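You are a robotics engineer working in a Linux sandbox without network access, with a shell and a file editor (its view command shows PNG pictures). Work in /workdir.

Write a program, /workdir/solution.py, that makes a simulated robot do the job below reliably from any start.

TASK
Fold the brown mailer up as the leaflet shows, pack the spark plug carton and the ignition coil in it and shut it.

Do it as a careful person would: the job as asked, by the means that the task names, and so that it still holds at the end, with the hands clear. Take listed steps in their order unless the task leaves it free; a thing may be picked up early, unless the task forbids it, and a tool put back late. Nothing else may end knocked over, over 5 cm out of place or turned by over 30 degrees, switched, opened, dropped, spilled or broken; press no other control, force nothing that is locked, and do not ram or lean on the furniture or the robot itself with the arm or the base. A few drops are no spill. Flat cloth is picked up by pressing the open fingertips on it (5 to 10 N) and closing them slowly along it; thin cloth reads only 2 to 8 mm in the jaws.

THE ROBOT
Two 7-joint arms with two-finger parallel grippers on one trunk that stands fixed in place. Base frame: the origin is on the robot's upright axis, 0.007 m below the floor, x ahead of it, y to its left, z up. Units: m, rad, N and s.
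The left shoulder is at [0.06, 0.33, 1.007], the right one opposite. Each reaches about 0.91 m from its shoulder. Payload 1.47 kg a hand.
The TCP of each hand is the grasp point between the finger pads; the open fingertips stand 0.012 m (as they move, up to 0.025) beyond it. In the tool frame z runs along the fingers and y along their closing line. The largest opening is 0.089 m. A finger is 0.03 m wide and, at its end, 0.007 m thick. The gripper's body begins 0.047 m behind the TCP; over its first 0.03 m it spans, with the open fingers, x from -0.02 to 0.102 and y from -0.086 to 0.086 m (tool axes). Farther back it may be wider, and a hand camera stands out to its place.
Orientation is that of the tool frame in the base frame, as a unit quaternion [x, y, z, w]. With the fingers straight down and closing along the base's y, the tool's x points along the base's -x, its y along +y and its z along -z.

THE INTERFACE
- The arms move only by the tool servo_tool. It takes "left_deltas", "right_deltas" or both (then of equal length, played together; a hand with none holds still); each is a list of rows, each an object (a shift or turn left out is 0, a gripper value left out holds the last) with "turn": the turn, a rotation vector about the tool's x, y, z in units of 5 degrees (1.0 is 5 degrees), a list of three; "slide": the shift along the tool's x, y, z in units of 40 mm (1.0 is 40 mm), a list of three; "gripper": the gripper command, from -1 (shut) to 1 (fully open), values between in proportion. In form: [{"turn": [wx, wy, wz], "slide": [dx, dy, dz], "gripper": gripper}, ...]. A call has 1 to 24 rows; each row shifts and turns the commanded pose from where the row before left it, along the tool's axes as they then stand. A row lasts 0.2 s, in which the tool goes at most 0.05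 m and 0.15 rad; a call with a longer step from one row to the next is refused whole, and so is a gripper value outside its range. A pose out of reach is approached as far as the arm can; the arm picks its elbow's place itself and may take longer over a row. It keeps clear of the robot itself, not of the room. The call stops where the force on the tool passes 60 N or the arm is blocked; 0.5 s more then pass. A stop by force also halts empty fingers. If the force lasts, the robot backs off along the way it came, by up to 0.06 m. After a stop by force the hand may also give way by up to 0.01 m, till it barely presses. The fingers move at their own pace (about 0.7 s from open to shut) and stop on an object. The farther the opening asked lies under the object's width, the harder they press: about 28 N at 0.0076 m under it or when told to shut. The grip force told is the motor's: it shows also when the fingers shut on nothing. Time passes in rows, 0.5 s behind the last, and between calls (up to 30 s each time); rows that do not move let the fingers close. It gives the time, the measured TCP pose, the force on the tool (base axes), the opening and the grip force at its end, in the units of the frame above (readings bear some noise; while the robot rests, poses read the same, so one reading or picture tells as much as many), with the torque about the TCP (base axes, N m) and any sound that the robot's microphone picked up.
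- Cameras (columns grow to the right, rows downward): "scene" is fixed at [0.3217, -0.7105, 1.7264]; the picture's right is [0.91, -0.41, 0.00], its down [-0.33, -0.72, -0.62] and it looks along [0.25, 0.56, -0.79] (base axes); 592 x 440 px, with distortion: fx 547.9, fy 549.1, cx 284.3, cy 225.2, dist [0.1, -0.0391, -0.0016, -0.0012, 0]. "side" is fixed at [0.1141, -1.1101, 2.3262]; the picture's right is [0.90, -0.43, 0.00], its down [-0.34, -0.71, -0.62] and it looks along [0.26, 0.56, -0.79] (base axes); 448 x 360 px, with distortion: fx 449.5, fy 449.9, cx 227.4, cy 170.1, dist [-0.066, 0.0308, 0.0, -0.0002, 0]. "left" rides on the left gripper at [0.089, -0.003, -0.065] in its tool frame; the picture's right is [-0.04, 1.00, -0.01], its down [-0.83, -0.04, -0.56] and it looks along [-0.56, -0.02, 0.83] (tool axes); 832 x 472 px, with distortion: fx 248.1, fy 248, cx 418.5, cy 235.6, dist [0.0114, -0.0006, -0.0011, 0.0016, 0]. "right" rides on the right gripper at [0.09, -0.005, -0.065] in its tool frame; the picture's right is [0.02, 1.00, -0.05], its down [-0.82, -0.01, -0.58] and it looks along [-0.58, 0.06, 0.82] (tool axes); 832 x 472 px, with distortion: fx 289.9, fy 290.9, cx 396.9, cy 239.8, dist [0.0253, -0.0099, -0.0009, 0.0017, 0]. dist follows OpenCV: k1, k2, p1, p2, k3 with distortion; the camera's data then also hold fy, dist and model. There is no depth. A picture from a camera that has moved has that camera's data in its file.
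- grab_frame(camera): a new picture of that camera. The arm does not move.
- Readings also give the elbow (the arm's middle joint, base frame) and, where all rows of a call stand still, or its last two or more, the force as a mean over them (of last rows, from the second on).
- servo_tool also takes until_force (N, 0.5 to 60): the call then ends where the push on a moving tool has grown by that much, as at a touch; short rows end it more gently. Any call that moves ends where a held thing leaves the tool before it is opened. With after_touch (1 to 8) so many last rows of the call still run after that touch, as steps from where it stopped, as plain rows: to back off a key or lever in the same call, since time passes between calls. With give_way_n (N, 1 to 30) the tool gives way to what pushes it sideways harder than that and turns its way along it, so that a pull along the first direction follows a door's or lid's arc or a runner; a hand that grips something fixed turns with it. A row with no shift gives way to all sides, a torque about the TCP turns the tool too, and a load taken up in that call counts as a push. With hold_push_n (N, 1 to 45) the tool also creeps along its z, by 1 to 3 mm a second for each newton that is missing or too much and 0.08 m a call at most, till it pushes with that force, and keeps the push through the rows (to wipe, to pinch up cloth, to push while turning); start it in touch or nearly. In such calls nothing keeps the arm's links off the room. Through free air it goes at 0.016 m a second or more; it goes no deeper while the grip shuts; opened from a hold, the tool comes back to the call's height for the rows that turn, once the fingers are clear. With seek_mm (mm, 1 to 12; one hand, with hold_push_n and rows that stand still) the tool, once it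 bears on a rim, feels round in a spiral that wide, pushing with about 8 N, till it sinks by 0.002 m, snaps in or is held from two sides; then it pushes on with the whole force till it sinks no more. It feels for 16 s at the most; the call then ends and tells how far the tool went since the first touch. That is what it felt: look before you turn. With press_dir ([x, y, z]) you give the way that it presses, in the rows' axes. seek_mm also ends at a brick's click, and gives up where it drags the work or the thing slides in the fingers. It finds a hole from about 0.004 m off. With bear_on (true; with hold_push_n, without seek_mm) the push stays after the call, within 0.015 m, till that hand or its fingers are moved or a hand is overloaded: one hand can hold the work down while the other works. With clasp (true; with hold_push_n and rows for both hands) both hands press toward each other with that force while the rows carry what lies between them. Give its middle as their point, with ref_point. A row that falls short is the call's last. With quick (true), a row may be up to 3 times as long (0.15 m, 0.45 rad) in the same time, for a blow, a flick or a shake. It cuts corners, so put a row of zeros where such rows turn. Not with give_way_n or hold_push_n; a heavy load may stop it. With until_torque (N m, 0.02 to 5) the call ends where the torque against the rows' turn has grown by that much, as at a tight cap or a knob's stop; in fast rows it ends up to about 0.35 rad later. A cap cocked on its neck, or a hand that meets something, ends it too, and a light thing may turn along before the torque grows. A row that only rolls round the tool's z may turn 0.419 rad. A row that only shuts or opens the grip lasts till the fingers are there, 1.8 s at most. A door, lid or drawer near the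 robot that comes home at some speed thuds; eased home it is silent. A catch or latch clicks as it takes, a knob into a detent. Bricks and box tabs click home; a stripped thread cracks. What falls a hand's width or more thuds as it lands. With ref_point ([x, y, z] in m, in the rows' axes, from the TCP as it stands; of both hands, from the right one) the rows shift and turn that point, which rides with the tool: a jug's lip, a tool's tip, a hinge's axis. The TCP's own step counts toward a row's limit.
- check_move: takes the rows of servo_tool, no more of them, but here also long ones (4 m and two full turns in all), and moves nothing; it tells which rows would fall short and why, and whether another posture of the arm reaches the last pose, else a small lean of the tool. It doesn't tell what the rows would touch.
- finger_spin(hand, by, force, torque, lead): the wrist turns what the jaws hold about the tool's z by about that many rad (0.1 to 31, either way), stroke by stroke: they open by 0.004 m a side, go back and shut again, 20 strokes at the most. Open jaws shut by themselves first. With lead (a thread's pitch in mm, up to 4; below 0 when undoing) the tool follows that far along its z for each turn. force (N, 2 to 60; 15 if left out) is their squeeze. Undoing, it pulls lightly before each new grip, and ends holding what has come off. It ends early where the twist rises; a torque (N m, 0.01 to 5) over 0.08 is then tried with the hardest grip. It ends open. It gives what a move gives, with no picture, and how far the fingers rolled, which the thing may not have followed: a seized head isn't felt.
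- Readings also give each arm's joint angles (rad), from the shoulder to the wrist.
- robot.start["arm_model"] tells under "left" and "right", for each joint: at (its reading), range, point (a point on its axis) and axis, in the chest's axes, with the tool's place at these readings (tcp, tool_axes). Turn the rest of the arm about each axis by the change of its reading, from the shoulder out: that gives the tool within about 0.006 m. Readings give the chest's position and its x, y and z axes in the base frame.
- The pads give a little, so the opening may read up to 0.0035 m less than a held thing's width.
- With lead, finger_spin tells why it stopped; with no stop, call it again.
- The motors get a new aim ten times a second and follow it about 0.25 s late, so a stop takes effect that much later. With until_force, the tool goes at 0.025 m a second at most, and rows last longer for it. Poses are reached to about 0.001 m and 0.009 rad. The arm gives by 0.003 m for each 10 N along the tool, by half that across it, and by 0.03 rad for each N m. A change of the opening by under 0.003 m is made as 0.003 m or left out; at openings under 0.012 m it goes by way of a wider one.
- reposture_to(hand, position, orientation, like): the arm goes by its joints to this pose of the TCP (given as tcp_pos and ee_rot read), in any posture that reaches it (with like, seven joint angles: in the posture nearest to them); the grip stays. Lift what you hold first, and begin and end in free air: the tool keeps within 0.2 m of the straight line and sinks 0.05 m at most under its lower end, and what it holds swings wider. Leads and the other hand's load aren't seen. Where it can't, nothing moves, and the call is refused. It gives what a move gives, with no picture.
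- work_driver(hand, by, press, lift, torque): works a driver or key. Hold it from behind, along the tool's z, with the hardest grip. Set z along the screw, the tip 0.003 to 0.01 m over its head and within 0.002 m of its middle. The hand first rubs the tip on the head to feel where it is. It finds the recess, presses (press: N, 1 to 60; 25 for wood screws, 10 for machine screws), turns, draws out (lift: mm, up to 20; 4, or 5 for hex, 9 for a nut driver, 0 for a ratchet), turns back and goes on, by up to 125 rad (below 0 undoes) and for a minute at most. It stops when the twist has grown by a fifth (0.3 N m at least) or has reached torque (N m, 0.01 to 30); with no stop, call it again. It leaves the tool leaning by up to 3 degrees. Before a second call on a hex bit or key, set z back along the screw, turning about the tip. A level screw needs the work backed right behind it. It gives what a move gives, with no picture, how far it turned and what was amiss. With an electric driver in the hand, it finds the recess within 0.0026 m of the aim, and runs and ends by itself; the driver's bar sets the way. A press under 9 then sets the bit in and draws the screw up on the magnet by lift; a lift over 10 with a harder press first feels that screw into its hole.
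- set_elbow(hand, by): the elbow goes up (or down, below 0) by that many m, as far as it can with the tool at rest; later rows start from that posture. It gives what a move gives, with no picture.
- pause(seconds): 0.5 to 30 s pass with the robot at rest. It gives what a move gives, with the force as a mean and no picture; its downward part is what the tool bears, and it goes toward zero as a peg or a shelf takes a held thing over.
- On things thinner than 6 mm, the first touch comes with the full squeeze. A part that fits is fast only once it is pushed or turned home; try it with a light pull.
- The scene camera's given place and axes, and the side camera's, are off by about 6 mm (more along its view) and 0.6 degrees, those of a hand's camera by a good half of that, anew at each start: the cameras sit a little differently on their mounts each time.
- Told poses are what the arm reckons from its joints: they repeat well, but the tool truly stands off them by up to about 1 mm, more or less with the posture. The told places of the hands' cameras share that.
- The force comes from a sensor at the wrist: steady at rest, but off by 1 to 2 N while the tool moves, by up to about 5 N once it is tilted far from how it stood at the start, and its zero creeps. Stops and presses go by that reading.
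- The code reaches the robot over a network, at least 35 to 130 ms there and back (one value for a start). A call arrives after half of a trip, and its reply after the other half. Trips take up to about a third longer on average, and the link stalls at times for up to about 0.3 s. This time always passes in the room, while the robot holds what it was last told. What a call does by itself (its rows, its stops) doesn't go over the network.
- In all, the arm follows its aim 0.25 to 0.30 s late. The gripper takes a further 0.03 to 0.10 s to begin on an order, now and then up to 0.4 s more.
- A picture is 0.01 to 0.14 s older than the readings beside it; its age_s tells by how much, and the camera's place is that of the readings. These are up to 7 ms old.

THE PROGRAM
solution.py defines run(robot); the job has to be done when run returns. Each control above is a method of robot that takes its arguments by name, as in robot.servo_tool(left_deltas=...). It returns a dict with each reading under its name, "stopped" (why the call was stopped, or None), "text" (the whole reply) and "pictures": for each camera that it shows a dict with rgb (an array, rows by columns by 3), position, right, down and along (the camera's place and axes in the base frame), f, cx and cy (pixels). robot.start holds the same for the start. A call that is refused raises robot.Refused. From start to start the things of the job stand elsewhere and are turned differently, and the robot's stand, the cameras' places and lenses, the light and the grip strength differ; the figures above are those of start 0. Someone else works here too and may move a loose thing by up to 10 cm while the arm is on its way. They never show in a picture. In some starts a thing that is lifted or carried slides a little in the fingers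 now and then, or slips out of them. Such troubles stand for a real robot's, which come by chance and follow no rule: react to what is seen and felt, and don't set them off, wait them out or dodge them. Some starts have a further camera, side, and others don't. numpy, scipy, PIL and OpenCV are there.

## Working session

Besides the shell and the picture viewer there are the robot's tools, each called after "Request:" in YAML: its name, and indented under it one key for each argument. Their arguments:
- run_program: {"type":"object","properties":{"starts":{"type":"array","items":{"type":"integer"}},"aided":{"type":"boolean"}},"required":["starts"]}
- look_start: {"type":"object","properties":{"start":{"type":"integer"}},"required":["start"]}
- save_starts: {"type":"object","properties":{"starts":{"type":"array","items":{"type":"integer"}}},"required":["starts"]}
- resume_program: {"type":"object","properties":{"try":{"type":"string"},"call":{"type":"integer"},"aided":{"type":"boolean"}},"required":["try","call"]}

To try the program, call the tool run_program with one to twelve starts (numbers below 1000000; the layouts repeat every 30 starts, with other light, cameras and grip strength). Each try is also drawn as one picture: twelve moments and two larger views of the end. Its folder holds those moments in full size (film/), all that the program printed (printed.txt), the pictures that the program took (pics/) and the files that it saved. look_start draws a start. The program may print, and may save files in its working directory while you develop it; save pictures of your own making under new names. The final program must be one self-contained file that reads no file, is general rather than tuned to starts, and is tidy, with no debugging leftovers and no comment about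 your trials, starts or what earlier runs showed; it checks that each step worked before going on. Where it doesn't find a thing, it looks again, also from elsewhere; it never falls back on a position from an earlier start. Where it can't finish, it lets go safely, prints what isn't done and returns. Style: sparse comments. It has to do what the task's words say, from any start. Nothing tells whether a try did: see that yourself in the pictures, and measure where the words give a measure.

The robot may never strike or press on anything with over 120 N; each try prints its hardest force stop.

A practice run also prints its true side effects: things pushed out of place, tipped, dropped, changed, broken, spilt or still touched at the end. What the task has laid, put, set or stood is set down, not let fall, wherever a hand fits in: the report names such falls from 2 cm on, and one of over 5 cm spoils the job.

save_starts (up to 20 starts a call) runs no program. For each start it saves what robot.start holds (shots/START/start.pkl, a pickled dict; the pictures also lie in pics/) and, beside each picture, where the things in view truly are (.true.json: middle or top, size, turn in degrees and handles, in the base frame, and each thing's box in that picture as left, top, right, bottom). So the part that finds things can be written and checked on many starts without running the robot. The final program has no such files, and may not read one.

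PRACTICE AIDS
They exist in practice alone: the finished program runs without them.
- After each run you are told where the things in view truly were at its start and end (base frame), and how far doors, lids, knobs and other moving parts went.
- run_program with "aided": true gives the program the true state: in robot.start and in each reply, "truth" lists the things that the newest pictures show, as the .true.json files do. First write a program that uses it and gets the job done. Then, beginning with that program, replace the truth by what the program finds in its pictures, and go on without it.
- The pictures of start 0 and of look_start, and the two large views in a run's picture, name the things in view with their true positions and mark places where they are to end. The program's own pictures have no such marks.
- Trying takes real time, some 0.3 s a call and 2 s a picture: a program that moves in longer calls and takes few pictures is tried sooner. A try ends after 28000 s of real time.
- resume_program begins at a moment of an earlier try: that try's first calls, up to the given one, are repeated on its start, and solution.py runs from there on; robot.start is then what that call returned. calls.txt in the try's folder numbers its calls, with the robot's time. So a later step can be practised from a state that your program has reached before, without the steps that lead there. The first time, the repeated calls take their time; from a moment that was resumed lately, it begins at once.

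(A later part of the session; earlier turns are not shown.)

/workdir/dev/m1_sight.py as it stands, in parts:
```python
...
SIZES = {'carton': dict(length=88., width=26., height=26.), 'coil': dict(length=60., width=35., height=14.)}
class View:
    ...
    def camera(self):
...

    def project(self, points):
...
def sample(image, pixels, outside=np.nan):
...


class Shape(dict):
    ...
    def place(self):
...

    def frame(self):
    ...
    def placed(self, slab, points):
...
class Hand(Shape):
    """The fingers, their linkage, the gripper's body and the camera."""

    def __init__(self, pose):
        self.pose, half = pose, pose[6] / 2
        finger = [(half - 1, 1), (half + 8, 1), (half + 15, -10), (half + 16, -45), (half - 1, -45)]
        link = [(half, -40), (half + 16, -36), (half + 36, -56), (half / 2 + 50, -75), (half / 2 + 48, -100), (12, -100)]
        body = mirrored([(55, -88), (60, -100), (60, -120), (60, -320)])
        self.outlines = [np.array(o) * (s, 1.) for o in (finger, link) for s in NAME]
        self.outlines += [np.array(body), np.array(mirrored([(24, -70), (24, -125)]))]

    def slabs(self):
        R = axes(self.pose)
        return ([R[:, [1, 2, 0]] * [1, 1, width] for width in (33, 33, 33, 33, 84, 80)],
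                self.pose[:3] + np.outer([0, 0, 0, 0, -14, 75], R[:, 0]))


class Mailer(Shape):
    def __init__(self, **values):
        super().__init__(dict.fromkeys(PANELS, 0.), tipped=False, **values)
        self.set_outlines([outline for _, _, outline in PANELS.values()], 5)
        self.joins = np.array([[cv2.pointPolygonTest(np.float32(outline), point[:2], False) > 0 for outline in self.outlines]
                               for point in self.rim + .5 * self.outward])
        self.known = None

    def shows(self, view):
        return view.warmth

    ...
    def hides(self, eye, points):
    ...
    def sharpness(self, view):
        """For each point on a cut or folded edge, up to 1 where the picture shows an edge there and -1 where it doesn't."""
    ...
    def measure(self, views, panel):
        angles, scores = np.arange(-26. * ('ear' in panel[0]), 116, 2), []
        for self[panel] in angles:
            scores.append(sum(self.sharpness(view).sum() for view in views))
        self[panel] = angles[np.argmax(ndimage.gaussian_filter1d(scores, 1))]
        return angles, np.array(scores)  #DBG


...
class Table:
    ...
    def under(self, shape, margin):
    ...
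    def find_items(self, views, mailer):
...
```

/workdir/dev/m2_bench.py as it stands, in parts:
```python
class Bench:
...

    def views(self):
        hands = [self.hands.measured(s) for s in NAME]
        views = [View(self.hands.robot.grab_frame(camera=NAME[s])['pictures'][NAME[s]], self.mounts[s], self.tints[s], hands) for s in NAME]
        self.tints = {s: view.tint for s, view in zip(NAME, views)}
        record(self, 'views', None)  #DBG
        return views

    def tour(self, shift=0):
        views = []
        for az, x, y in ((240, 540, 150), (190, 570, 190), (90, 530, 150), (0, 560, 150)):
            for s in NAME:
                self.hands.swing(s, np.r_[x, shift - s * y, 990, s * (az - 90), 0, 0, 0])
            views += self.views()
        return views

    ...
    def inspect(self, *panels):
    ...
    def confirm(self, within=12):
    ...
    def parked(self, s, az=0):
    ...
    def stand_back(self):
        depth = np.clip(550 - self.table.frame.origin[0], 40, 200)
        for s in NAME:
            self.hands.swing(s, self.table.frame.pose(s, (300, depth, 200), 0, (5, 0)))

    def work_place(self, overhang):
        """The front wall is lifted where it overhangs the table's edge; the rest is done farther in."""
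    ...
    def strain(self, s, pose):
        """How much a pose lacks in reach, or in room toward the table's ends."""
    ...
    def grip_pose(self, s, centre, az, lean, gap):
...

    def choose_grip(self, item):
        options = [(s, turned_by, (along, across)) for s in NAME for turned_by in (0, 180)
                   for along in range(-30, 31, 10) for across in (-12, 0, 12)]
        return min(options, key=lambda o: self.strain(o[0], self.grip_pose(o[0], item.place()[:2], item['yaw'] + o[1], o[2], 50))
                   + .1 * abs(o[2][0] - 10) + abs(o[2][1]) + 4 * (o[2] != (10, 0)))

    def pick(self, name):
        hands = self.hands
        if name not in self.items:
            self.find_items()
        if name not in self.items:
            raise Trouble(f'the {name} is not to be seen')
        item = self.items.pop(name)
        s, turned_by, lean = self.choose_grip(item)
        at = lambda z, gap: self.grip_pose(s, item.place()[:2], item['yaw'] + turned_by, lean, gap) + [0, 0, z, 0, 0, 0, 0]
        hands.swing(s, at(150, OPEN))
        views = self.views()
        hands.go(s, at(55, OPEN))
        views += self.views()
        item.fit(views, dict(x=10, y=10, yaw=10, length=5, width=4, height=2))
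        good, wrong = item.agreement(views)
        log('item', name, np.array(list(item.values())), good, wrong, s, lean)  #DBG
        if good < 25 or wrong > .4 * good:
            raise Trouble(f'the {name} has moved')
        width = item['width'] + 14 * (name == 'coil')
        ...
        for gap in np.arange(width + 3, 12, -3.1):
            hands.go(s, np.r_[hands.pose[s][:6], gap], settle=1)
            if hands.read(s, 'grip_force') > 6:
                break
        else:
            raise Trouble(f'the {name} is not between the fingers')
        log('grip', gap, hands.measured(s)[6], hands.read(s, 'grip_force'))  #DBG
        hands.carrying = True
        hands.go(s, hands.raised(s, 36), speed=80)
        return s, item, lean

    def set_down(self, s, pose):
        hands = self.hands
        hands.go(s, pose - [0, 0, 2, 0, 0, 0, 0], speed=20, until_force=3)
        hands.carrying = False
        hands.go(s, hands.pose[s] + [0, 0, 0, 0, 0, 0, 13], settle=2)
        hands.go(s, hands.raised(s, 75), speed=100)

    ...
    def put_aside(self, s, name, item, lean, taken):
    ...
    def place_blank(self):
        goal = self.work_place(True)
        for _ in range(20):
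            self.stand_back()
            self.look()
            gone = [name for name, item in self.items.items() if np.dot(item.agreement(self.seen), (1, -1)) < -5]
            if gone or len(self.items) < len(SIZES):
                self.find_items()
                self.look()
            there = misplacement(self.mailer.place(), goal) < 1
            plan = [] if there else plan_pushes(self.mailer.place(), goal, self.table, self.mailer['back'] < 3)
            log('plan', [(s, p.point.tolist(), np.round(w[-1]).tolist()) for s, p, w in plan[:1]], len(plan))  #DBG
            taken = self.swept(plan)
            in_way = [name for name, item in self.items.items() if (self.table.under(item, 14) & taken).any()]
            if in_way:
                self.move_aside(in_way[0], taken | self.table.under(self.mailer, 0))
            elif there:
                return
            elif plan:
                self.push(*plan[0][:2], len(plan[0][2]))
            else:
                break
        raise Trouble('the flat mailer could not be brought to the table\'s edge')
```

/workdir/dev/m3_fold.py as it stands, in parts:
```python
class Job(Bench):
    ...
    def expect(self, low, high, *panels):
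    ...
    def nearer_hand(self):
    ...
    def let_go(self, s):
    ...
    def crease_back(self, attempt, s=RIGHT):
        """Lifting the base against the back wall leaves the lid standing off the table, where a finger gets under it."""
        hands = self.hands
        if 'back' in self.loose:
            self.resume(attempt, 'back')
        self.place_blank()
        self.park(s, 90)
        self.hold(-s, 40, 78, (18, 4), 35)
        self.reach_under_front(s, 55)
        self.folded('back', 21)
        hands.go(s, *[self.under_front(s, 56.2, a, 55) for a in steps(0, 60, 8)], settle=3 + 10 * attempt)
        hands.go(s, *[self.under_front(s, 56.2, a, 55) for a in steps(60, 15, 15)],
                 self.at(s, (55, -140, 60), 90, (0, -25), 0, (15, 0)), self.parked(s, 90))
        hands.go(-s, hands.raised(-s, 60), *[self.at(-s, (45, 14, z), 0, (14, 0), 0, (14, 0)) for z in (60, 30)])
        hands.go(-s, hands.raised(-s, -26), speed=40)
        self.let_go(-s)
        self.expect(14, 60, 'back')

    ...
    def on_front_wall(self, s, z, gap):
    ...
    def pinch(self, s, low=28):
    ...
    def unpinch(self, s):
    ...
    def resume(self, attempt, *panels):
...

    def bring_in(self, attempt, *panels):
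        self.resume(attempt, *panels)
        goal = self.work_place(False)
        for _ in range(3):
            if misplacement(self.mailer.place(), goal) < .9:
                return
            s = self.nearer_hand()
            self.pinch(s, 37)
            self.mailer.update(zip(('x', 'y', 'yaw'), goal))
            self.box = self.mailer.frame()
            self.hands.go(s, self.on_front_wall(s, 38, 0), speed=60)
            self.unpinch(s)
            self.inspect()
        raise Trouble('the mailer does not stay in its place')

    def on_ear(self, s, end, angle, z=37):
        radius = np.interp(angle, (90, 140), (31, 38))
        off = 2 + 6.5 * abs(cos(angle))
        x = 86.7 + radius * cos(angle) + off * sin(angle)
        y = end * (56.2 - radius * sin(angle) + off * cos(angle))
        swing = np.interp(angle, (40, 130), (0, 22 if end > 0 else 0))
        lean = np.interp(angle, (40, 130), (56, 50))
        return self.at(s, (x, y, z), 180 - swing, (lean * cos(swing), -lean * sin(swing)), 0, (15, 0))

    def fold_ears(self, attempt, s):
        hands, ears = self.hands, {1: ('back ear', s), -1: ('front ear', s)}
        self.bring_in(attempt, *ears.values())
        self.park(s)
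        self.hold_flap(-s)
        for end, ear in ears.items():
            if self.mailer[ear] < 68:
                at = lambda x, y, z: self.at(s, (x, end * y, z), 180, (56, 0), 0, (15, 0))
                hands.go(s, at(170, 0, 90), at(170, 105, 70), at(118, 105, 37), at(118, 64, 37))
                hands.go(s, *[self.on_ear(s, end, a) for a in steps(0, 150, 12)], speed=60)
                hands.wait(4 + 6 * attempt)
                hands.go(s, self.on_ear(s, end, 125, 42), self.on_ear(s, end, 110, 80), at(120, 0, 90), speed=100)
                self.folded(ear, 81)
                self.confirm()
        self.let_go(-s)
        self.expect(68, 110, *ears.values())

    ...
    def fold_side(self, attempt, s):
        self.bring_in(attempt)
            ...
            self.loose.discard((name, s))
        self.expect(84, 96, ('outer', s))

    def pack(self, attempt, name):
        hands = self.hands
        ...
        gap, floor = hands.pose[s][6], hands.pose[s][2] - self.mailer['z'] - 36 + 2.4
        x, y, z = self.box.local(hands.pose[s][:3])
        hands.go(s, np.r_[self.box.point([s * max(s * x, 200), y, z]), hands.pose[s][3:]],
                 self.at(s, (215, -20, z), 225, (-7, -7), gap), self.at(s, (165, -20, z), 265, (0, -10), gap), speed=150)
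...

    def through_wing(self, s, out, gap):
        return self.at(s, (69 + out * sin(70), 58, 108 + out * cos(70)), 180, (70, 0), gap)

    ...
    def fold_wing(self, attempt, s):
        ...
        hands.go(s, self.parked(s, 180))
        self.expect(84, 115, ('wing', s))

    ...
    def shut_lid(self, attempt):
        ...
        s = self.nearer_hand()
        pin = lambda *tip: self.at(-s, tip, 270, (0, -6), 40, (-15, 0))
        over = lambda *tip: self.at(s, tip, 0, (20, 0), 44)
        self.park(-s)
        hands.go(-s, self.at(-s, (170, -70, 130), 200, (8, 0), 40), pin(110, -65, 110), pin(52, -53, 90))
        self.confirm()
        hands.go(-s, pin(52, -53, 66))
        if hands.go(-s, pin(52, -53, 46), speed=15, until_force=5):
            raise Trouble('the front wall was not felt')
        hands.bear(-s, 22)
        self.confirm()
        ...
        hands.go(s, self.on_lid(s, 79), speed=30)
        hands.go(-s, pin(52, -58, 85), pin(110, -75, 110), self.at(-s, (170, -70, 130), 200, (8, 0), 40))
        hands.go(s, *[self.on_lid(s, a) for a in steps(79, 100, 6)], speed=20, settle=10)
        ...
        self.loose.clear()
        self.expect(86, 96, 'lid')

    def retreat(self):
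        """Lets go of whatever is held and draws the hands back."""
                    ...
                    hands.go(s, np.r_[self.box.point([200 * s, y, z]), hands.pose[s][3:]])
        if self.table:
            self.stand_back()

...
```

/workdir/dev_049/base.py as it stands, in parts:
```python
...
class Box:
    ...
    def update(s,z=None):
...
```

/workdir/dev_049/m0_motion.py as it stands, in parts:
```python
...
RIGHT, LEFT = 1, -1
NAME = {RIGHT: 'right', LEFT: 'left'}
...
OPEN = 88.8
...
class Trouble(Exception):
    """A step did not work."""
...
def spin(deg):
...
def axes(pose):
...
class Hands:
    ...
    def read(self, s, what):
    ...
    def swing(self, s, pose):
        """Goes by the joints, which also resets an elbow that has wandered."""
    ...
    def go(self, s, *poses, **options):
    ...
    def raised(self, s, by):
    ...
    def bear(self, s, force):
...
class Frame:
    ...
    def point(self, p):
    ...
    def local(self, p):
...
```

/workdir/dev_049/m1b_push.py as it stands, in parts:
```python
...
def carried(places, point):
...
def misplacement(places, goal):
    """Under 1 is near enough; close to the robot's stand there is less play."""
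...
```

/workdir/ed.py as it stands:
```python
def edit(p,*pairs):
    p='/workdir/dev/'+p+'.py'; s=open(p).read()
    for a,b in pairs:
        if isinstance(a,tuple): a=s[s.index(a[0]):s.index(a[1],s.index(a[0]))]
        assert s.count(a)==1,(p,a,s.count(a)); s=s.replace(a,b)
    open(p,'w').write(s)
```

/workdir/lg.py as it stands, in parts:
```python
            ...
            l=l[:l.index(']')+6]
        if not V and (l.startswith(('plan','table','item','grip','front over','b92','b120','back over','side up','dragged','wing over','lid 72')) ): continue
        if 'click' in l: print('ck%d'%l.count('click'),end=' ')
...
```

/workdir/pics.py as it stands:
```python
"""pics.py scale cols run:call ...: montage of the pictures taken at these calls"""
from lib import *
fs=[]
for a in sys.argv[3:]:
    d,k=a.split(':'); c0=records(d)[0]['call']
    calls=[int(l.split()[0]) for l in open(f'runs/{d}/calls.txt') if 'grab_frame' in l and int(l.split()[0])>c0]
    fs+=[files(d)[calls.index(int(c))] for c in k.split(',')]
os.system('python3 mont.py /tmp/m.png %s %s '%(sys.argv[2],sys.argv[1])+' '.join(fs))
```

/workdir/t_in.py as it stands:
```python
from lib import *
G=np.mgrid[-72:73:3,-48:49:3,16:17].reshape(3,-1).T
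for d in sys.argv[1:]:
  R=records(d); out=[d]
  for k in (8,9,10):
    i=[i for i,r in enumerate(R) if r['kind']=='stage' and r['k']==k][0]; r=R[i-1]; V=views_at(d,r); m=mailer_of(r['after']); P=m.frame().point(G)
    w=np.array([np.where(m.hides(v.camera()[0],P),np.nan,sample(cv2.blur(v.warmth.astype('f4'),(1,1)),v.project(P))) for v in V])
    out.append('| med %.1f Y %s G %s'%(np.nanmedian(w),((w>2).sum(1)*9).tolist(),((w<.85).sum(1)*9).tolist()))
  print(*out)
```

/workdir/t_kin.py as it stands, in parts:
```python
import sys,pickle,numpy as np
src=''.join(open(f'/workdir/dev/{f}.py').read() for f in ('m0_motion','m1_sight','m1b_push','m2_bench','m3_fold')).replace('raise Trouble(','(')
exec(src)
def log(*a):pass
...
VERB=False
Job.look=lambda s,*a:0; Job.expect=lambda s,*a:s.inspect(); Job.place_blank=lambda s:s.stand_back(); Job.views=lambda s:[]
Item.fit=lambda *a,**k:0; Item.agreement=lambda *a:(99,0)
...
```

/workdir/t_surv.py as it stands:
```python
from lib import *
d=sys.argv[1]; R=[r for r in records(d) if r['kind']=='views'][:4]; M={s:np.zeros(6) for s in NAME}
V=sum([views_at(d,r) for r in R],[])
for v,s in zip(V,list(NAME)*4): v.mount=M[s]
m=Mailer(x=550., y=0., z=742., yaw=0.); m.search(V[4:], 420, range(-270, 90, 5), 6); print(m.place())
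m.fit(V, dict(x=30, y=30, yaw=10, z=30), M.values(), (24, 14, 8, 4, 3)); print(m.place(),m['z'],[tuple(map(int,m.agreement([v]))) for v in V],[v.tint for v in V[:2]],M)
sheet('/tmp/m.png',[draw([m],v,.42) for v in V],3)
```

View /tmp/m.png

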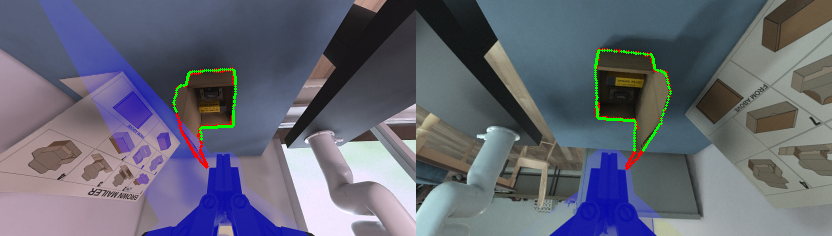

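```bash
cd /workdir && python3 - <<'E'
from ed import edit
edit('m1_sight',
('"""The fingers, their linkage, the gripper\'s body and the camera."""','"""The fingers, their linkage and the gripper\'s body."""'),
(("        self.outlines = [np.array(o) * (s, 1.)","\n\nclass Mailer"),'''        self.outlines = [np.array(o) * (s, 1.) for o in (finger, link) for s in NAME] + [np.array(body)]

    def slabs(self):
        R = axes(self.pose)
        return [R[:, [1, 2, 0]] * [1, 1, width] for width in (33, 33, 33, 33, 84)], self.pose[:3] + np.outer([0, 0, 0, 0, -14], R[:, 0])
'''),
(("        angles, scores = np.arange(-26.","        self[panel] = angles["),'''        angles, scores, expected = np.arange(-26. * ('ear' in panel[0]), 116, 2), [], self[panel]
        for self[panel] in angles:
            scores.append(sum(self.sharpness(view).sum() for view in views) - .03 * abs(self[panel] - expected))
'''))
edit('m2_bench',
("shift - s * y, 990,","shift - s * y, 990 + 50 * self.upright(),"),
("    def views(self):","    def upright(self):\n        return self.mailer['back'] > 45\n\n    def views(self):"),
("(300, depth, 200), 0, (5, 0))","(290, depth, 200), 0, (18, 0))"),
(("    def choose_grip(","        at = lambda z, gap:"),'''    def crowding(self, pose):
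        """How many points of the mailer are in the way of a hand that comes to this pose."""
        x, y, z = ((self.mailer.placed(self.mailer.slab, self.mailer.rim) - pose[:3]) @ axes(pose)).T
        fingers = (abs(x) < 24) & (abs(y) < np.interp(-z, (30, 56), (58, 80))) & (z < 0)
        return np.sum(fingers | (abs(x - 28) < 100) & (abs(y) < 75) & (z < -62))

    def choose_grip(self, item):
        """The hand, the turn against the item, the lean, and the pose that they give."""
        options = [(s, by, (along, across)) for s in NAME for by in (0, 180) for along in range(-30, 31, 10) for across in (-12, 0, 12)]
        options = [(s, by, lean, self.grip_pose(s, item.place()[:2], item['yaw'] + by, lean, 50)) for s, by, lean in options]
        return min(options, key=lambda o: self.strain(o[0], o[3]) + 20 * self.crowding(o[3]) ** .5
                   + .1 * abs(o[2][0] - 10) + abs(o[2][1]) + 4 * (o[2] != (10, 0)))

    def find(self, name):
        if name not in self.items:
            self.find_items()
        if name not in self.items:
            raise Trouble(f'the {name} is not to be seen')
        return self.items[name]

    def step_aside(self, s, distance):
        pose = self.hands.pose[s]
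        x, y, z = self.box.local(pose[:3])
        if self.upright() and s * x < distance:
            self.hands.go(s, np.r_[self.box.point([s * distance, y, z]), pose[3:]], speed=150)

    def pick(self, name):
        hands, item = self.hands, self.find(name)
        del self.items[name]
        s, turned_by, lean, _ = self.choose_grip(item)
'''),
("        hands.swing(s, at(150, OPEN))\n","""        x = s * self.box.local(item.frame().origin)[0]
        hands.swing(s, at(150, OPEN) + np.r_[spin(self.box.yaw)[:, 0] * s * max(265 - x, 0) * self.upright(), 0, 0, 0, 0, 0])
        hands.go(s, at(140, OPEN))
"""),
("        hands.go(s, hands.raised(s, 36), speed=80)\n","        hands.go(s, hands.raised(s, 36), speed=80)\n        self.step_aside(s, 265)\n"),
("        hands.go(s, pose - [0, 0, 2, 0, 0, 0, 0], speed=20, until_force=3)\n","""        for _ in range(3):
            hands.go(s, pose - [0, 0, 2, 0, 0, 0, 0], speed=20, until_force=4)
            if hands.pose[s][2] < pose[2] + 4 or hands.read(s, 'wrist_force')[2] > 3:
                break
"""),
("            if gone or len(self.items) < len(SIZES):","            if gone or turn_ == 0 and len(self.items) < len(SIZES):".replace('turn_','done')),
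("        for _ in range(20):\n            self.stand_back()","        for done in range(20):\n            self.stand_back()"))
edit('m3_fold',
(("        hands.go(-s, hands.raised(-s, 60), *[","        self.let_go(-s)\n        self.expect(14"),""),
(("    def bring_in(","    def on_ear("),'''    def bring_in(self, attempt, *panels, aside=0):
        self.resume(attempt, *panels)
        goal = self.work_place(False)
        goal[:2] = carried(goal, (aside, 0))
        for _ in range(3):
            if misplacement(self.mailer.place(), goal) < .9:
                return
            s = self.nearer_hand()
            self.pinch(s, 37)
            self.mailer.update(zip(('x', 'y', 'yaw'), goal))
            self.box = self.mailer.frame()
            self.hands.go(s, self.on_front_wall(s, 38, 0), speed=60)
            self.unpinch(s)
            self.inspect()
        raise Trouble('the mailer does not stay in its place')

'''),
("self.mailer[ear] < 68","self.mailer[ear] < 66"),("self.expect(68, 110,","self.expect(66, 110,"),
("self.expect(84, 96, ('outer', s))","self.expect(84, 100, ('outer', s))"),("self.expect(84, 115, ('wing', s))","self.expect(80, 115, ('wing', s))"),("self.expect(86, 96, 'lid')","self.expect(85, 115, 'lid')"),
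(("    def pack(","    def through_wing"),'''    def holds(self, name):
        """Whether the last pictures show the item in the mailer; notes on which side it lies."""
        floor = np.mgrid[-72:73:3, -48:49:3, 16:17].reshape(3, -1).T
        floor = floor[floor[:, 0] * self.packed['carton'] < -5] if name == 'coil' else floor
        points = self.box.point(floor)
        for view in self.seen:
            warmth = sample(view.warmth, view.project(points))
            shown = (warmth < .75 if name == 'coil' else warmth > 1.7) & ~self.mailer.hides(view.camera()[0], points)
            log('holds', name, shown.sum())  #DBG
            if shown.sum() > (80 if name == 'coil' else 40):
                self.packed[name] = RIGHT if floor[shown, 0].mean() > 0 else LEFT
        return name in self.packed

    def load(self, name):
        hands = self.hands
        self.stand_back()
        s, item, lean = self.pick(name)
        if lean != (10, 0):
            self.put_aside(s, name, item, lean, self.table.under(self.mailer, 90))
            s, item, lean = self.pick(name)
        gap, height = hands.pose[s][6], hands.pose[s][2] - self.mailer['z']
        hands.go(s, self.at(s, (260, -20, height), 215, (-8, -6), gap), self.at(s, (200, -20, height), 240, (-5, -9), gap), speed=150)
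        self.confirm(25)
        x = -27 * s * self.packed['carton'] if self.packed else 30
        at = lambda y, z: self.at(s, (x, y, z), 270, (0, -10), gap)
        hands.go(s, *[self.at(s, (x, -20, z), 265, (0, -10), gap) for x, z in ((160, height), (135, 76))], at(-10, 76), at(0, 70), speed=120)
        hands.go(s, at(0, 30), until_force=5)
        self.set_down(s, at(min(53 - item['length'] / 2, 8), height - 33.6))
        hands.go(s, self.at(s, (110, -20, 95), 265, (0, -10), hands.pose[s][6]), self.parked(s, 180))

    def pack(self, attempt, name):
        self.bring_in(attempt)
        if attempt and self.holds(name):
            return
        item = self.find(name)
        if self.crowding(self.choose_grip(item)[3]):
            self.inspect()
            self.bring_in(0, aside=-70 * np.sign(self.box.local(item.frame().origin)[0]))
        self.load(name)
        self.inspect()
        if not self.holds(name):
            raise Trouble(f'the {name} is not seen in the mailer')

'''),
("270, (0, -6), 40, (-15, 0))","270, (0, -6), 50, (-15, 0))"),
("pin(52, -53, 90)","pin(48, -52, 90)"),("pin(52, -53, 66)","pin(48, -52, 66)"),("pin(52, -53, 46)","pin(48, -52, 46)"),("pin(52, -58, 85)","pin(48, -58, 85)"),("hands.bear(-s, 22)","hands.bear(-s, 32)"),
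(("                x, y, z = self.box.local(hands.pose[s][:3])\n                if self.mailer['back']","        if self.table:\n"),"                self.step_aside(s, 200)\n"))
E
sed -i "s/'plan','table',/'plan','holds','table',/" lg.py
sed -i "s/G=np.mgrid.*/G0=np.mgrid[-72:73:3,-48:49:3,16:17].reshape(3,-1).T; G=G0/; s/((w>2).sum(1)\*9).tolist(),((w<.85).sum(1)\*9).tolist()/(w>1.7).sum(1).tolist(),((w<.75)\&(G[:,0]*r['after']['packed'].get('carton',1)<-5)).sum(1).tolist()/" t_in.py; python3 t_in.py 050_start{30,31,34,40,51,52,58}
sed -i 's/^Job.look=/Job.holds=lambda s,n:s.packed.update({n:1}) or True; Job.look=/' t_kin.py; (timeout 280 python3 t_kin.py 0 4 10 13 & timeout 280 python3 t_kin.py 1 21 22 28; wait) 2>&1 | tail -12
```

```text
050_start30 | med 1.0 Y [0, 0] G [0, 0] | med 1.1 Y [515, 365] G [0, 0] | med 1.0 Y [481, 390] G [245, 172]
050_start31 | med 1.1 Y [0, 0] G [0, 0] | med 1.2 Y [250, 354] G [0, 0] | med 1.1 Y [322, 332] G [104, 165]
050_start34 | med 1.1 Y [0, 0] G [0, 0] | med 1.1 Y [225, 184] G [0, 0] | med 1.0 Y [197, 194] G [207, 215]
050_start40 | med 1.1 Y [0, 0] G [0, 0] | med 1.1 Y [369, 260] G [0, 0] | med 1.0 Y [362, 298] G [171, 111]
050_start51 | med 1.1 Y [0, 0] G [2, 0] | med 1.1 Y [375, 308] G [0, 5] | med 0.9 Y [361, 319] G [240, 206]
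050_start52 | med 1.1 Y [0, 0] G [0, 0] | med 1.1 Y [217, 350] G [0, 0] | med 1.0 Y [214, 296] G [292, 271]
050_start58 | med 1.2 Y [0, 0] G [2, 0] | med 1.2 Y [22, 256] G [1, 0] | med 1.1 Y [204, 0] G [0, 0]
1 t597 
0 t634 el 0:492
21 t605 
4 t637 
22 t609 el 0:505
10 t608 
28 t611 
13 t606 
```

```bash
cd /workdir && sed -i "s/if shown.sum() > (80 if name == 'coil' else 40):/if shown.sum() > 40:/" dev/m3_fold.py
python3 mk.py x_all
```

```text
(no output)
```

Request:
run_program:
  starts: [43,31,58,62,63,65,74,76,80]
  aided: true

```text
start 43: the program ran to its end; ended at 869 s after 523 calls; force stops 0; side effects: none; picture: runs/051_start43/film.png
truly, at the start (base frame, m): brown mailer middle [0.621, -0.115, 0.736], turned 20.0 degrees; spark plug carton middle [0.566, 0.208, 0.747], turned 23.0 degrees; brown mailer inside top [0.619, -0.111, 0.737], turned 20.0 degrees; ignition coil middle [0.642, -0.445, 0.747], turned 112.0 degrees; brown mailer tuck flap middle [0.536, 0.114, 0.736], turned to -0.0 degrees (shut 90.0, open 0.0); brown mailer left lid wing middle [0.469, 0.008, 0.736], turned to 0.0 degrees (shut 90.0, open 0.0); brown mailer lid middle [0.563, 0.041, 0.736], turned to -0.0 degrees (shut 90.0, open 0.0); brown mailer left front ear middle [0.545, -0.23, 0.736], turned to -0.0 degrees (shut 90.0, open 0.0); brown mailer left back ear middle [0.488, -0.076, 0.736], turned to 0.0 degrees (shut 90.0, open 0.0); brown mailer left inner wall middle [0.455, -0.176, 0.736], turned to -0.0 degrees (shut 90.0, open 0.0); brown mailer back wall middle [0.592, -0.036, 0.736], turned to -0.0 degrees (shut 90.0, open 0.0); brown mailer right lid wing middle [0.656, 0.077, 0.736], turned to 0.0 degrees (shut 90.0, open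 0.0); brown mailer left wall top middle [0.483, -0.166, 0.736], turned to -0.0 degrees (shut 90.0, open 0.0); brown mailer left outer wall middle [0.511, -0.155, 0.736], turned to -0.0 degrees (shut 90.0, open 0.0); brown mailer right back ear middle [0.696, 0.001, 0.736], turned to 0.0 degrees (shut 90.0, open 0.0); brown mailer front wall middle [0.649, -0.193, 0.736], turned to 0.0 degrees (shut 90.0, open 0.0)
truly, at the end (base frame, m): brown mailer middle [0.555, -0.089, 0.736], turned -91.0 degrees; spark plug carton middle [0.564, -0.059, 0.749], turned 179.0 degrees; brown mailer inside top [0.559, -0.089, 0.737], turned -91.0 degrees; ignition coil middle [0.56, -0.116, 0.749], turned 180.0 degrees; brown mailer left wall top middle [0.556, -0.002, 0.791], turned to 83.3 degrees (shut 90.0, open 0.0); brown mailer right wall top middle [0.554, -0.176, 0.791], turned to 83.3 degrees (shut 90.0, open 0.0); brown mailer right lid wing middle [0.554, -0.169, 0.768], turned to 88.2 degrees (shut 90.0, open 0.0); brown mailer left lid wing middle [0.555, -0.009, 0.768], turned to 89.7 degrees (shut 90.0, open 0.0); brown mailer left outer wall middle [0.556, 0.001, 0.763], turned to 89.5 degrees (shut 90.0, open 0.0); brown mailer right outer wall middle [0.554, -0.178, 0.763], turned to 89.6 degrees (shut 90.0, open 0.0); brown mailer left inner wall middle [0.556, -0.005, 0.764], turned to 95.9 degrees (shut 90.0, open 0.0); brown mailer right inner wall middle [0.554, -0.173, 0.764], turned to 96.8 degrees (shut 90.0, open 0.0); brown mailer left front ear middle [0.524, -0.002, 0.762], turned to 89.5 degrees (shut 90.0, open 0.0); brown mailer left back ear middle [0.587, -0.002, 0.761], turned to 89.5 degrees (shut 90.0, open 0.0); brown mailer lid middle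 [0.555, -0.089, 0.788], turned to 91.1 degrees (shut 90.0, open 0.0); brown mailer front wall middle [0.498, -0.088, 0.763], turned to 89.3 degrees (shut 90.0, open 0.0)
truly, parts that move: brown mailer tuck flap turns from 90 (shut) to 0 (open) degrees: -0 at the start, -0 to 113.5 on the way, 88.4 at the end; brown mailer left lid wing turns from 90 (shut) to 0 (open) degrees: 0 at the start, 0 to 152.4 on the way, 89.7 at the end; brown mailer lid turns from 90 (shut) to 0 (open) degrees: -0 at the start, -4.6 to 91.2 on the way, 91.1 at the end; brown mailer left front ear turns from 90 (shut) to 0 (open) degrees: -0 at the start, -27.7 to 141.7 on the way, 89.5 at the end; brown mailer left back ear turns from 90 (shut) to 0 (open) degrees: 0 at the start, -44 to 139 on the way, 89.5 at the end; brown mailer left inner wall turns from 90 (shut) to 0 (open) degrees: -0 at the start, -0.1 to 109.1 on the way, 95.9 at the end; brown mailer back wall turns from 90 (shut) to 0 (open) degrees: -0 at the start, -0 to 154 on the way, 91.1 at the end; brown mailer right lid wing turns from 90 (shut) to 0 (open) degrees: 0 at the start, 0 to 151.7 on the way, 88.2 at the end
The mailer is folded, packed and shut.

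start 31: the program ran to its end; ended at 904 s after 528 calls; force stops 0; side effects: none; picture: runs/051_start31/film.png
truly, at the start (base frame, m): brown mailer middle [0.454, 0.03, 0.741], turned -32.0 degrees; spark plug carton middle [0.59, -0.321, 0.753], turned 149.0 degrees; brown mailer inside top [0.457, 0.033, 0.742], turned -32.0 degrees; ignition coil middle [0.445, 0.311, 0.751], turned -36.0 degrees; brown mailer left lid wing middle [0.46, 0.224, 0.741], turned to 0.0 degrees (shut 90.0, open 0.0); brown mailer right front ear middle [0.504, -0.099, 0.741], turned to -0.0 degrees (shut 90.0, open 0.0); brown mailer front wall middle [0.41, -0.04, 0.741], turned to 0.0 degrees (shut 90.0, open 0.0); brown mailer left back ear middle [0.404, 0.159, 0.741], turned to 0.0 degrees (shut 90.0, open 0.0); brown mailer lid middle [0.543, 0.17, 0.741], turned to -0.0 degrees (shut 90.0, open 0.0); brown mailer tuck flap middle [0.585, 0.236, 0.741], turned to -0.0 degrees (shut 90.0, open 0.0); brown mailer right outer wall middle [0.553, -0.033, 0.741], turned to -0.0 degrees (shut 90.0, open 0.0); brown mailer right wall top middle [0.579, -0.049, 0.741], turned to 0.0 degrees (shut 90.0, open 0.0); brown mailer back wall middle [0.499, 0.1, 0.741], turned to -0.0 degrees (shut 90.0, open 0.0); brown mailer right inner wall middle [0.604, -0.065, 0.741], turned to 0.0 degrees (shut 90.0, open 0.0); brown mailer left outer wall middle [0.356, 0.092, 0.741], turned to -0.0 degrees (shut 90.0, open 0.0); brown mailer left wall top middle [0.33, 0.109, 0.741], turned to -0.0 degrees (shut 90.0, open 0.0)
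truly, at the end (base frame, m): brown mailer middle [0.553, 0.001, 0.741], turned -88.0 degrees; spark plug carton middle [0.563, -0.031, 0.755], turned 2.0 degrees; brown mailer inside top [0.557, 0.001, 0.742], turned -88.0 degrees; ignition coil middle [0.558, 0.027, 0.753], turned -177.0 degrees; brown mailer left wall top middle [0.549, 0.088, 0.796], turned to 84.4 degrees (shut 90.0, open 0.0); brown mailer right wall top middle [0.557, -0.086, 0.796], turned to 84.3 degrees (shut 90.0, open 0.0); brown mailer left lid wing middle [0.549, 0.081, 0.773], turned to 89.5 degrees (shut 90.0, open 0.0); brown mailer right lid wing middle [0.556, -0.079, 0.773], turned to 88.9 degrees (shut 90.0, open 0.0); brown mailer left outer wall middle [0.549, 0.09, 0.768], turned to 89.5 degrees (shut 90.0, open 0.0); brown mailer right outer wall middle [0.557, -0.089, 0.768], turned to 89.5 degrees (shut 90.0, open 0.0); brown mailer left front ear middle [0.517, 0.086, 0.767], turned to 89.5 degrees (shut 90.0, open 0.0); brown mailer left inner wall middle [0.549, 0.084, 0.769], turned to 94.8 degrees (shut 90.0, open 0.0); brown mailer right front ear middle [0.525, -0.087, 0.767], turned to 89.5 degrees (shut 90.0, open 0.0); brown mailer right inner wall middle [0.557, -0.083, 0.769], turned to 94.9 degrees (shut 90.0, open 0.0); brown mailer left back ear middle [0.58, 0.089, 0.766], turned to 89.5 degrees (shut 90.0, open 0.0); brown mailer right back ear middle [0.588, -0.085, 0.766], turned to 89.5 degrees (shut 90.0, open 0.0)
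truly, parts that move: brown mailer left lid wing turns from 90 (shut) to 0 (open) degrees: 0 at the start, 0 to 151.8 on the way, 89.5 at the end; brown mailer right front ear turns from 90 (shut) to 0 (open) degrees: -0 at the start, -27.7 to 138.5 on the way, 89.5 at the end; brown mailer front wall turns from 90 (shut) to 0 (open) degrees: 0 at the start, -0.5 to 148.1 on the way, 89.2 at the end; brown mailer left back ear turns from 90 (shut) to 0 (open) degrees: 0 at the start, -47.3 to 137.6 on the way, 89.5 at the end; brown mailer lid turns from 90 (shut) to 0 (open) degrees: -0 at the start, -4.7 to 91.4 on the way, 91.3 at the end; brown mailer tuck flap turns from 90 (shut) to 0 (open) degrees: -0 at the start, -0 to 115 on the way, 88.3 at the end; brown mailer right outer wall turns from 90 (shut) to 0 (open) degrees: -0 at the start, -3.1 to 90.5 on the way, 89.5 at the end; brown mailer right wall top turns from 90 (shut) to 0 (open) degrees: 0 at the start, 0 to 101.2 on the way, 84.3 at the end
crease the back wall: the carton has moved
fold the right ears: the mailer has moved
The mailer is folded, packed and shut.

start 58: the program ran to its end; ended at 444 s after 289 calls; force stops 0; side effects: none; picture: runs/051_start58/film.png
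truly, at the start (base frame, m): brown mailer middle [0.425, -0.021, 0.748], turned -170.0 degrees; spark plug carton middle [0.392, -0.326, 0.76], turned 21.0 degrees; brown mailer inside top [0.425, -0.025, 0.75], turned -170.0 degrees; ignition coil middle [0.605, 0.235, 0.757], turned 46.0 degrees; brown mailer left front ear middle [0.52, 0.079, 0.748], turned to -0.0 degrees (shut 90.0, open 0.0); brown mailer front wall middle [0.41, 0.061, 0.748], turned to 0.0 degrees (shut 90.0, open 0.0); brown mailer right lid wing middle [0.356, -0.203, 0.748], turned to 0.0 degrees (shut 90.0, open 0.0); brown mailer tuck flap middle [0.468, -0.262, 0.748], turned to -0.0 degrees (shut 90.0, open 0.0); brown mailer lid middle [0.454, -0.184, 0.748], turned to -0.0 degrees (shut 90.0, open 0.0); brown mailer left wall top middle [0.569, 0.005, 0.748], turned to 0.0 degrees (shut 90.0, open 0.0); brown mailer left outer wall middle [0.54, 0.0, 0.748], turned to -0.0 degrees (shut 90.0, open 0.0); brown mailer left inner wall middle [0.599, 0.01, 0.748], turned to 0.0 degrees (shut 90.0, open 0.0); brown mailer right back ear middle [0.33, -0.122, 0.748], turned to 0.0 degrees (shut 90.0, open 0.0); brown mailer back wall middle [0.44, -0.103, 0.748], turned to -0.0 degrees (shut 90.0, open 0.0); brown mailer left lid wing middle [0.553, -0.168, 0.748], turned to 0.0 degrees (shut 90.0, open 0.0); brown mailer right front ear middle [0.301, 0.04, 0.748], turned to -0.0 degrees (shut 90.0, open 0.0)
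truly, at the end (base frame, m): brown mailer middle [0.391, -0.192, 0.748], turned -134.0 degrees; spark plug carton middle [0.359, -0.357, 0.76], turned 17.0 degrees; brown mailer inside top [0.394, -0.195, 0.75], turned -134.0 degrees; ignition coil middle [0.605, 0.235, 0.757], turned 46.0 degrees; brown mailer tuck flap middle [0.393, -0.193, 0.925], turned to 1.0 degrees (shut 90.0, open 0.0); brown mailer lid middle [0.416, -0.216, 0.853], turned to 23.6 degrees (shut 90.0, open 0.0); brown mailer right lid wing middle [0.345, -0.286, 0.855], turned to 0.0 degrees (shut 90.0, open 0.0); brown mailer left lid wing middle [0.485, -0.144, 0.854], turned to 1.3 degrees (shut 90.0, open 0.0); brown mailer back wall middle [0.431, -0.231, 0.776], turned to 90.1 degrees (shut 90.0, open 0.0); brown mailer right back ear middle [0.36, -0.315, 0.774], turned to -17.8 degrees (shut 90.0, open 0.0); brown mailer left back ear middle [0.514, -0.158, 0.774], turned to -17.8 degrees (shut 90.0, open 0.0); brown mailer front wall middle [0.346, -0.148, 0.774], turned to 75.9 degrees (shut 90.0, open 0.0); brown mailer right outer wall middle [0.309, -0.275, 0.748], turned to 0.1 degrees (shut 90.0, open 0.0); brown mailer right front ear middle [0.264, -0.221, 0.771], turned to -19.1 degrees (shut 90.0, open 0.0); brown mailer right wall top middle [0.288, -0.297, 0.748], turned to 0.0 degrees (shut 90.0, open 0.0); brown mailer left outer wall middle [0.473, -0.108, 0.748], turned to 0.0 degrees (shut 90.0, open 0.0)
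truly, parts that move: brown mailer left front ear turns from 90 (shut) to 0 (open) degrees: -0 at the start, -39.4 to -0 on the way, -19.3 at the end; brown mailer front wall turns from 90 (shut) to 0 (open) degrees: 0 at the start, -0.1 to 150.7 on the way, 75.9 at the end; brown mailer right lid wing turns from 90 (shut) to 0 (open) degrees: 0 at the start, 0 to 0 on the way, 0 at the end; brown mailer tuck flap turns from 90 (shut) to 0 (open) degrees: -0 at the start, -0 to 1.4 on the way, 1 at the end; brown mailer lid turns from 90 (shut) to 0 (open) degrees: -0 at the start, -0.1 to 31.3 on the way, 23.6 at the end; brown mailer left wall top turns from 90 (shut) to 0 (open) degrees: 0 at the start, -0.2 to 1.9 on the way, -0.1 at the end; brown mailer left outer wall turns from 90 (shut) to 0 (open) degrees: -0 at the start, -0 to 2.6 on the way, 0 at the end; brown mailer left inner wall turns from 90 (shut) to 0 (open) degrees: 0 at the start, 0 to 0.7 on the way, 0.2 at the end
fold the back wall: the mailer is not seen where it should be
fold the back wall: the mailer has moved
fold the back wall: the mailer has moved
fold the back wall: the mailer has moved
fold the back wall: the mailer has moved
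Not done: fold the back wall, fold the right ears, fold the left ears, fold the left side wall, fold the right side wall, pack the carton, pack the coil, fold the tuck flap, fold the right wing, fold the left wing, shut the lid

start 62: the program ran to its end; ended at 827 s after 514 calls; force stops 0; side effects: none; picture: runs/051_start62/film.png
truly, at the start (base frame, m): brown mailer middle [0.584, -0.009, 0.75], turned -131.0 degrees; spark plug carton middle [0.643, 0.188, 0.761], turned 7.0 degrees; brown mailer inside top [0.587, -0.012, 0.751], turned -131.0 degrees; ignition coil middle [0.555, -0.271, 0.759], turned 22.0 degrees; brown mailer front wall middle [0.522, 0.046, 0.75], turned to 0.0 degrees (shut 90.0, open 0.0); brown mailer left front ear middle [0.596, 0.129, 0.75], turned to -0.0 degrees (shut 90.0, open 0.0); brown mailer right lid wing middle [0.644, -0.195, 0.75], turned to 0.0 degrees (shut 90.0, open 0.0); brown mailer right back ear middle [0.572, -0.147, 0.75], turned to 0.0 degrees (shut 90.0, open 0.0); brown mailer right front ear middle [0.449, -0.039, 0.75], turned to -0.0 degrees (shut 90.0, open 0.0); brown mailer right inner wall middle [0.467, -0.142, 0.75], turned to 0.0 degrees (shut 90.0, open 0.0); brown mailer right wall top middle [0.487, -0.12, 0.75], turned to 0.0 degrees (shut 90.0, open 0.0); brown mailer left outer wall middle [0.661, 0.079, 0.75], turned to -0.0 degrees (shut 90.0, open 0.0); brown mailer right outer wall middle [0.507, -0.097, 0.75], turned to -0.0 degrees (shut 90.0, open 0.0); brown mailer left wall top middle [0.681, 0.101, 0.75], turned to 0.0 degrees (shut 90.0, open 0.0); brown mailer lid middle [0.709, -0.119, 0.75], turned to -0.0 degrees (shut 90.0, open 0.0); brown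 mailer tuck flap middle [0.768, -0.17, 0.75], turned to -0.0 degrees (shut 90.0, open 0.0)
truly, at the end (base frame, m): brown mailer middle [0.551, 0.052, 0.75], turned -82.0 degrees; spark plug carton middle [0.553, 0.082, 0.764], turned -172.0 degrees; brown mailer inside top [0.555, 0.052, 0.751], turned -82.0 degrees; ignition coil middle [0.559, 0.027, 0.762], turned -172.0 degrees; brown mailer left wall top middle [0.538, 0.138, 0.805], turned to 83.7 degrees (shut 90.0, open 0.0); brown mailer right wall top middle [0.563, -0.035, 0.805], turned to 83.3 degrees (shut 90.0, open 0.0); brown mailer left lid wing middle [0.539, 0.13, 0.782], turned to 91.9 degrees (shut 90.0, open 0.0); brown mailer right lid wing middle [0.562, -0.028, 0.782], turned to 89.1 degrees (shut 90.0, open 0.0); brown mailer left outer wall middle [0.538, 0.14, 0.778], turned to 89.5 degrees (shut 90.0, open 0.0); brown mailer left inner wall middle [0.539, 0.134, 0.778], turned to 95.5 degrees (shut 90.0, open 0.0); brown mailer left front ear middle [0.507, 0.133, 0.776], turned to 89.5 degrees (shut 90.0, open 0.0); brown mailer right outer wall middle [0.564, -0.037, 0.778], turned to 89.5 degrees (shut 90.0, open 0.0); brown mailer right inner wall middle [0.563, -0.031, 0.778], turned to 95.9 degrees (shut 90.0, open 0.0); brown mailer right front ear middle [0.532, -0.039, 0.776], turned to 89.5 degrees (shut 90.0, open 0.0); brown mailer lid middle [0.551, 0.052, 0.802], turned to 90.9 degrees (shut 90.0, open 0.0); brown mailer front wall middle [0.495, 0.043, 0.777], turned to 89.1 degrees (shut 90.0, open 0.0)
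truly, parts that move: brown mailer front wall turns from 90 (shut) to 0 (open) degrees: 0 at the start, 0 to 146.6 on the way, 89.1 at the end; brown mailer left front ear turns from 90 (shut) to 0 (open) degrees: -0 at the start, -25.6 to 143.9 on the way, 89.5 at the end; brown mailer right lid wing turns from 90 (shut) to 0 (open) degrees: 0 at the start, -0.1 to 152.7 on the way, 89.1 at the end; brown mailer right back ear turns from 90 (shut) to 0 (open) degrees: 0 at the start, -35.9 to 141.6 on the way, 89.5 at the end; brown mailer right front ear turns from 90 (shut) to 0 (open) degrees: -0 at the start, -25.6 to 142.7 on the way, 89.5 at the end; brown mailer right inner wall turns from 90 (shut) to 0 (open) degrees: 0 at the start, -0.1 to 109.2 on the way, 95.9 at the end; brown mailer right wall top turns from 90 (shut) to 0 (open) degrees: 0 at the start, -0.2 to 101 on the way, 83.3 at the end; brown mailer left outer wall turns from 90 (shut) to 0 (open) degrees: -0 at the start, -0 to 90.5 on the way, 89.5 at the end
The mailer is folded, packed and shut.

start 63: the program ran to its end; ended at 991 s after 593 calls; force stops 0; side effects: none; picture: runs/051_start63/film.png
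truly, at the start (base frame, m): brown mailer middle [0.578, -0.025, 0.743], turned -144.0 degrees; spark plug carton middle [0.648, 0.195, 0.754], turned -43.0 degrees; brown mailer inside top [0.58, -0.028, 0.744], turned -144.0 degrees; ignition coil middle [0.523, -0.374, 0.753], turned 157.0 degrees; brown mailer front wall middle [0.529, 0.043, 0.743], turned to 0.0 degrees (shut 90.0, open 0.0); brown mailer right front ear middle [0.439, -0.023, 0.743], turned to -0.0 degrees (shut 90.0, open 0.0); brown mailer left front ear middle [0.62, 0.107, 0.743], turned to -0.0 degrees (shut 90.0, open 0.0); brown mailer right lid wing middle [0.594, -0.219, 0.743], turned to 0.0 degrees (shut 90.0, open 0.0); brown mailer right back ear middle [0.535, -0.156, 0.743], turned to 0.0 degrees (shut 90.0, open 0.0); brown mailer right inner wall middle [0.434, -0.127, 0.743], turned to 0.0 degrees (shut 90.0, open 0.0); brown mailer right wall top middle [0.458, -0.11, 0.743], turned to 0.0 degrees (shut 90.0, open 0.0); brown mailer right outer wall middle [0.483, -0.093, 0.743], turned to -0.0 degrees (shut 90.0, open 0.0); brown mailer left outer wall middle [0.673, 0.044, 0.743], turned to -0.0 degrees (shut 90.0, open 0.0); brown mailer lid middle [0.674, -0.159, 0.743], turned to -0.0 degrees (shut 90.0, open 0.0); brown mailer left wall top middle [0.697, 0.061, 0.743], turned to 0.0 degrees (shut 90.0, open 0.0); brown mailer tuck flap middle [0.72, -0.223, 0.743], turned to -0.0 degrees (shut 90.0, open 0.0)
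truly, at the end (base frame, m): brown mailer middle [0.548, -0.035, 0.743], turned -84.0 degrees; spark plug carton middle [0.553, -0.003, 0.757], turned -174.0 degrees; brown mailer inside top [0.552, -0.035, 0.744], turned -84.0 degrees; ignition coil middle [0.556, -0.063, 0.755], turned 6.0 degrees; brown mailer left wall top middle [0.539, 0.051, 0.798], turned to 83.7 degrees (shut 90.0, open 0.0); brown mailer right wall top middle [0.557, -0.122, 0.798], turned to 83.9 degrees (shut 90.0, open 0.0); brown mailer left lid wing middle [0.539, 0.044, 0.775], turned to 88.9 degrees (shut 90.0, open 0.0); brown mailer left outer wall middle [0.539, 0.054, 0.771], turned to 89.5 degrees (shut 90.0, open 0.0); brown mailer right lid wing middle [0.556, -0.112, 0.775], turned to 97.3 degrees (shut 90.0, open 0.0); brown mailer left inner wall middle [0.539, 0.048, 0.771], turned to 95.5 degrees (shut 90.0, open 0.0); brown mailer left front ear middle [0.507, 0.048, 0.769], turned to 89.5 degrees (shut 90.0, open 0.0); brown mailer right outer wall middle [0.558, -0.125, 0.771], turned to 89.5 degrees (shut 90.0, open 0.0); brown mailer right inner wall middle [0.557, -0.119, 0.771], turned to 95.3 degrees (shut 90.0, open 0.0); brown mailer right front ear middle [0.526, -0.125, 0.769], turned to 89.5 degrees (shut 90.0, open 0.0); brown mailer left back ear middle [0.57, 0.054, 0.769], turned to 89.5 degrees (shut 90.0, open 0.0); brown mailer right back ear middle [0.588, -0.118, 0.769], turned to 89.5 degrees (shut 90.0, open 0.0)
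truly, parts that move: brown mailer front wall turns from 90 (shut) to 0 (open) degrees: 0 at the start, -2.5 to 149.8 on the way, 89.3 at the end; brown mailer right front ear turns from 90 (shut) to 0 (open) degrees: -0 at the start, -35.2 to 146.4 on the way, 89.5 at the end; brown mailer left front ear turns from 90 (shut) to 0 (open) degrees: -0 at the start, -35.2 to 143.2 on the way, 89.5 at the end; brown mailer right lid wing turns from 90 (shut) to 0 (open) degrees: 0 at the start, 0 to 163.9 on the way, 97.3 at the end; brown mailer right back ear turns from 90 (shut) to 0 (open) degrees: 0 at the start, -40.1 to 140.2 on the way, 89.5 at the end; brown mailer right inner wall turns from 90 (shut) to 0 (open) degrees: 0 at the start, 0 to 108.7 on the way, 95.3 at the end; brown mailer right wall top turns from 90 (shut) to 0 (open) degrees: 0 at the start, -0.2 to 101.2 on the way, 83.9 at the end; brown mailer right outer wall turns from 90 (shut) to 0 (open) degrees: -0 at the start, -0 to 90.5 on the way, 89.5 at the end
fold the right wing: the fold stands at 79 degrees
The mailer is folded, packed and shut.

start 65: the program ran to its end; ended at 887 s after 536 calls; force stops 0; side effects: none; picture: runs/051_start65/film.png
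truly, at the start (base frame, m): brown mailer middle [0.571, -0.058, 0.737], turned -70.0 degrees; spark plug carton middle [0.684, -0.467, 0.748], turned -147.0 degrees; brown mailer inside top [0.575, -0.057, 0.738], turned -70.0 degrees; ignition coil middle [0.708, 0.154, 0.746], turned 76.0 degrees; brown mailer left inner wall middle [0.51, 0.108, 0.737], turned to 0.0 degrees (shut 90.0, open 0.0); brown mailer left wall top middle [0.52, 0.08, 0.737], turned to 0.0 degrees (shut 90.0, open 0.0); brown mailer left front ear middle [0.455, 0.018, 0.737], turned to -0.0 degrees (shut 90.0, open 0.0); brown mailer left outer wall middle [0.53, 0.052, 0.737], turned to -0.0 degrees (shut 90.0, open 0.0); brown mailer left back ear middle [0.609, 0.075, 0.737], turned to 0.0 degrees (shut 90.0, open 0.0); brown mailer right front ear middle [0.532, -0.191, 0.737], turned to -0.0 degrees (shut 90.0, open 0.0); brown mailer front wall middle [0.493, -0.087, 0.737], turned to 0.0 degrees (shut 90.0, open 0.0); brown mailer left lid wing middle [0.693, 0.093, 0.737], turned to 0.0 degrees (shut 90.0, open 0.0); brown mailer back wall middle [0.649, -0.029, 0.737], turned to -0.0 degrees (shut 90.0, open 0.0); brown mailer right outer wall middle [0.611, -0.168, 0.737], turned to -0.0 degrees (shut 90.0, open 0.0); brown mailer right wall top middle [0.622, -0.196, 0.737], turned to 0.0 degrees (shut 90.0, open 0.0); brown mailer right inner wall middle [0.632, -0.224, 0.737], turned to 0.0 degrees (shut 90.0, open 0.0)
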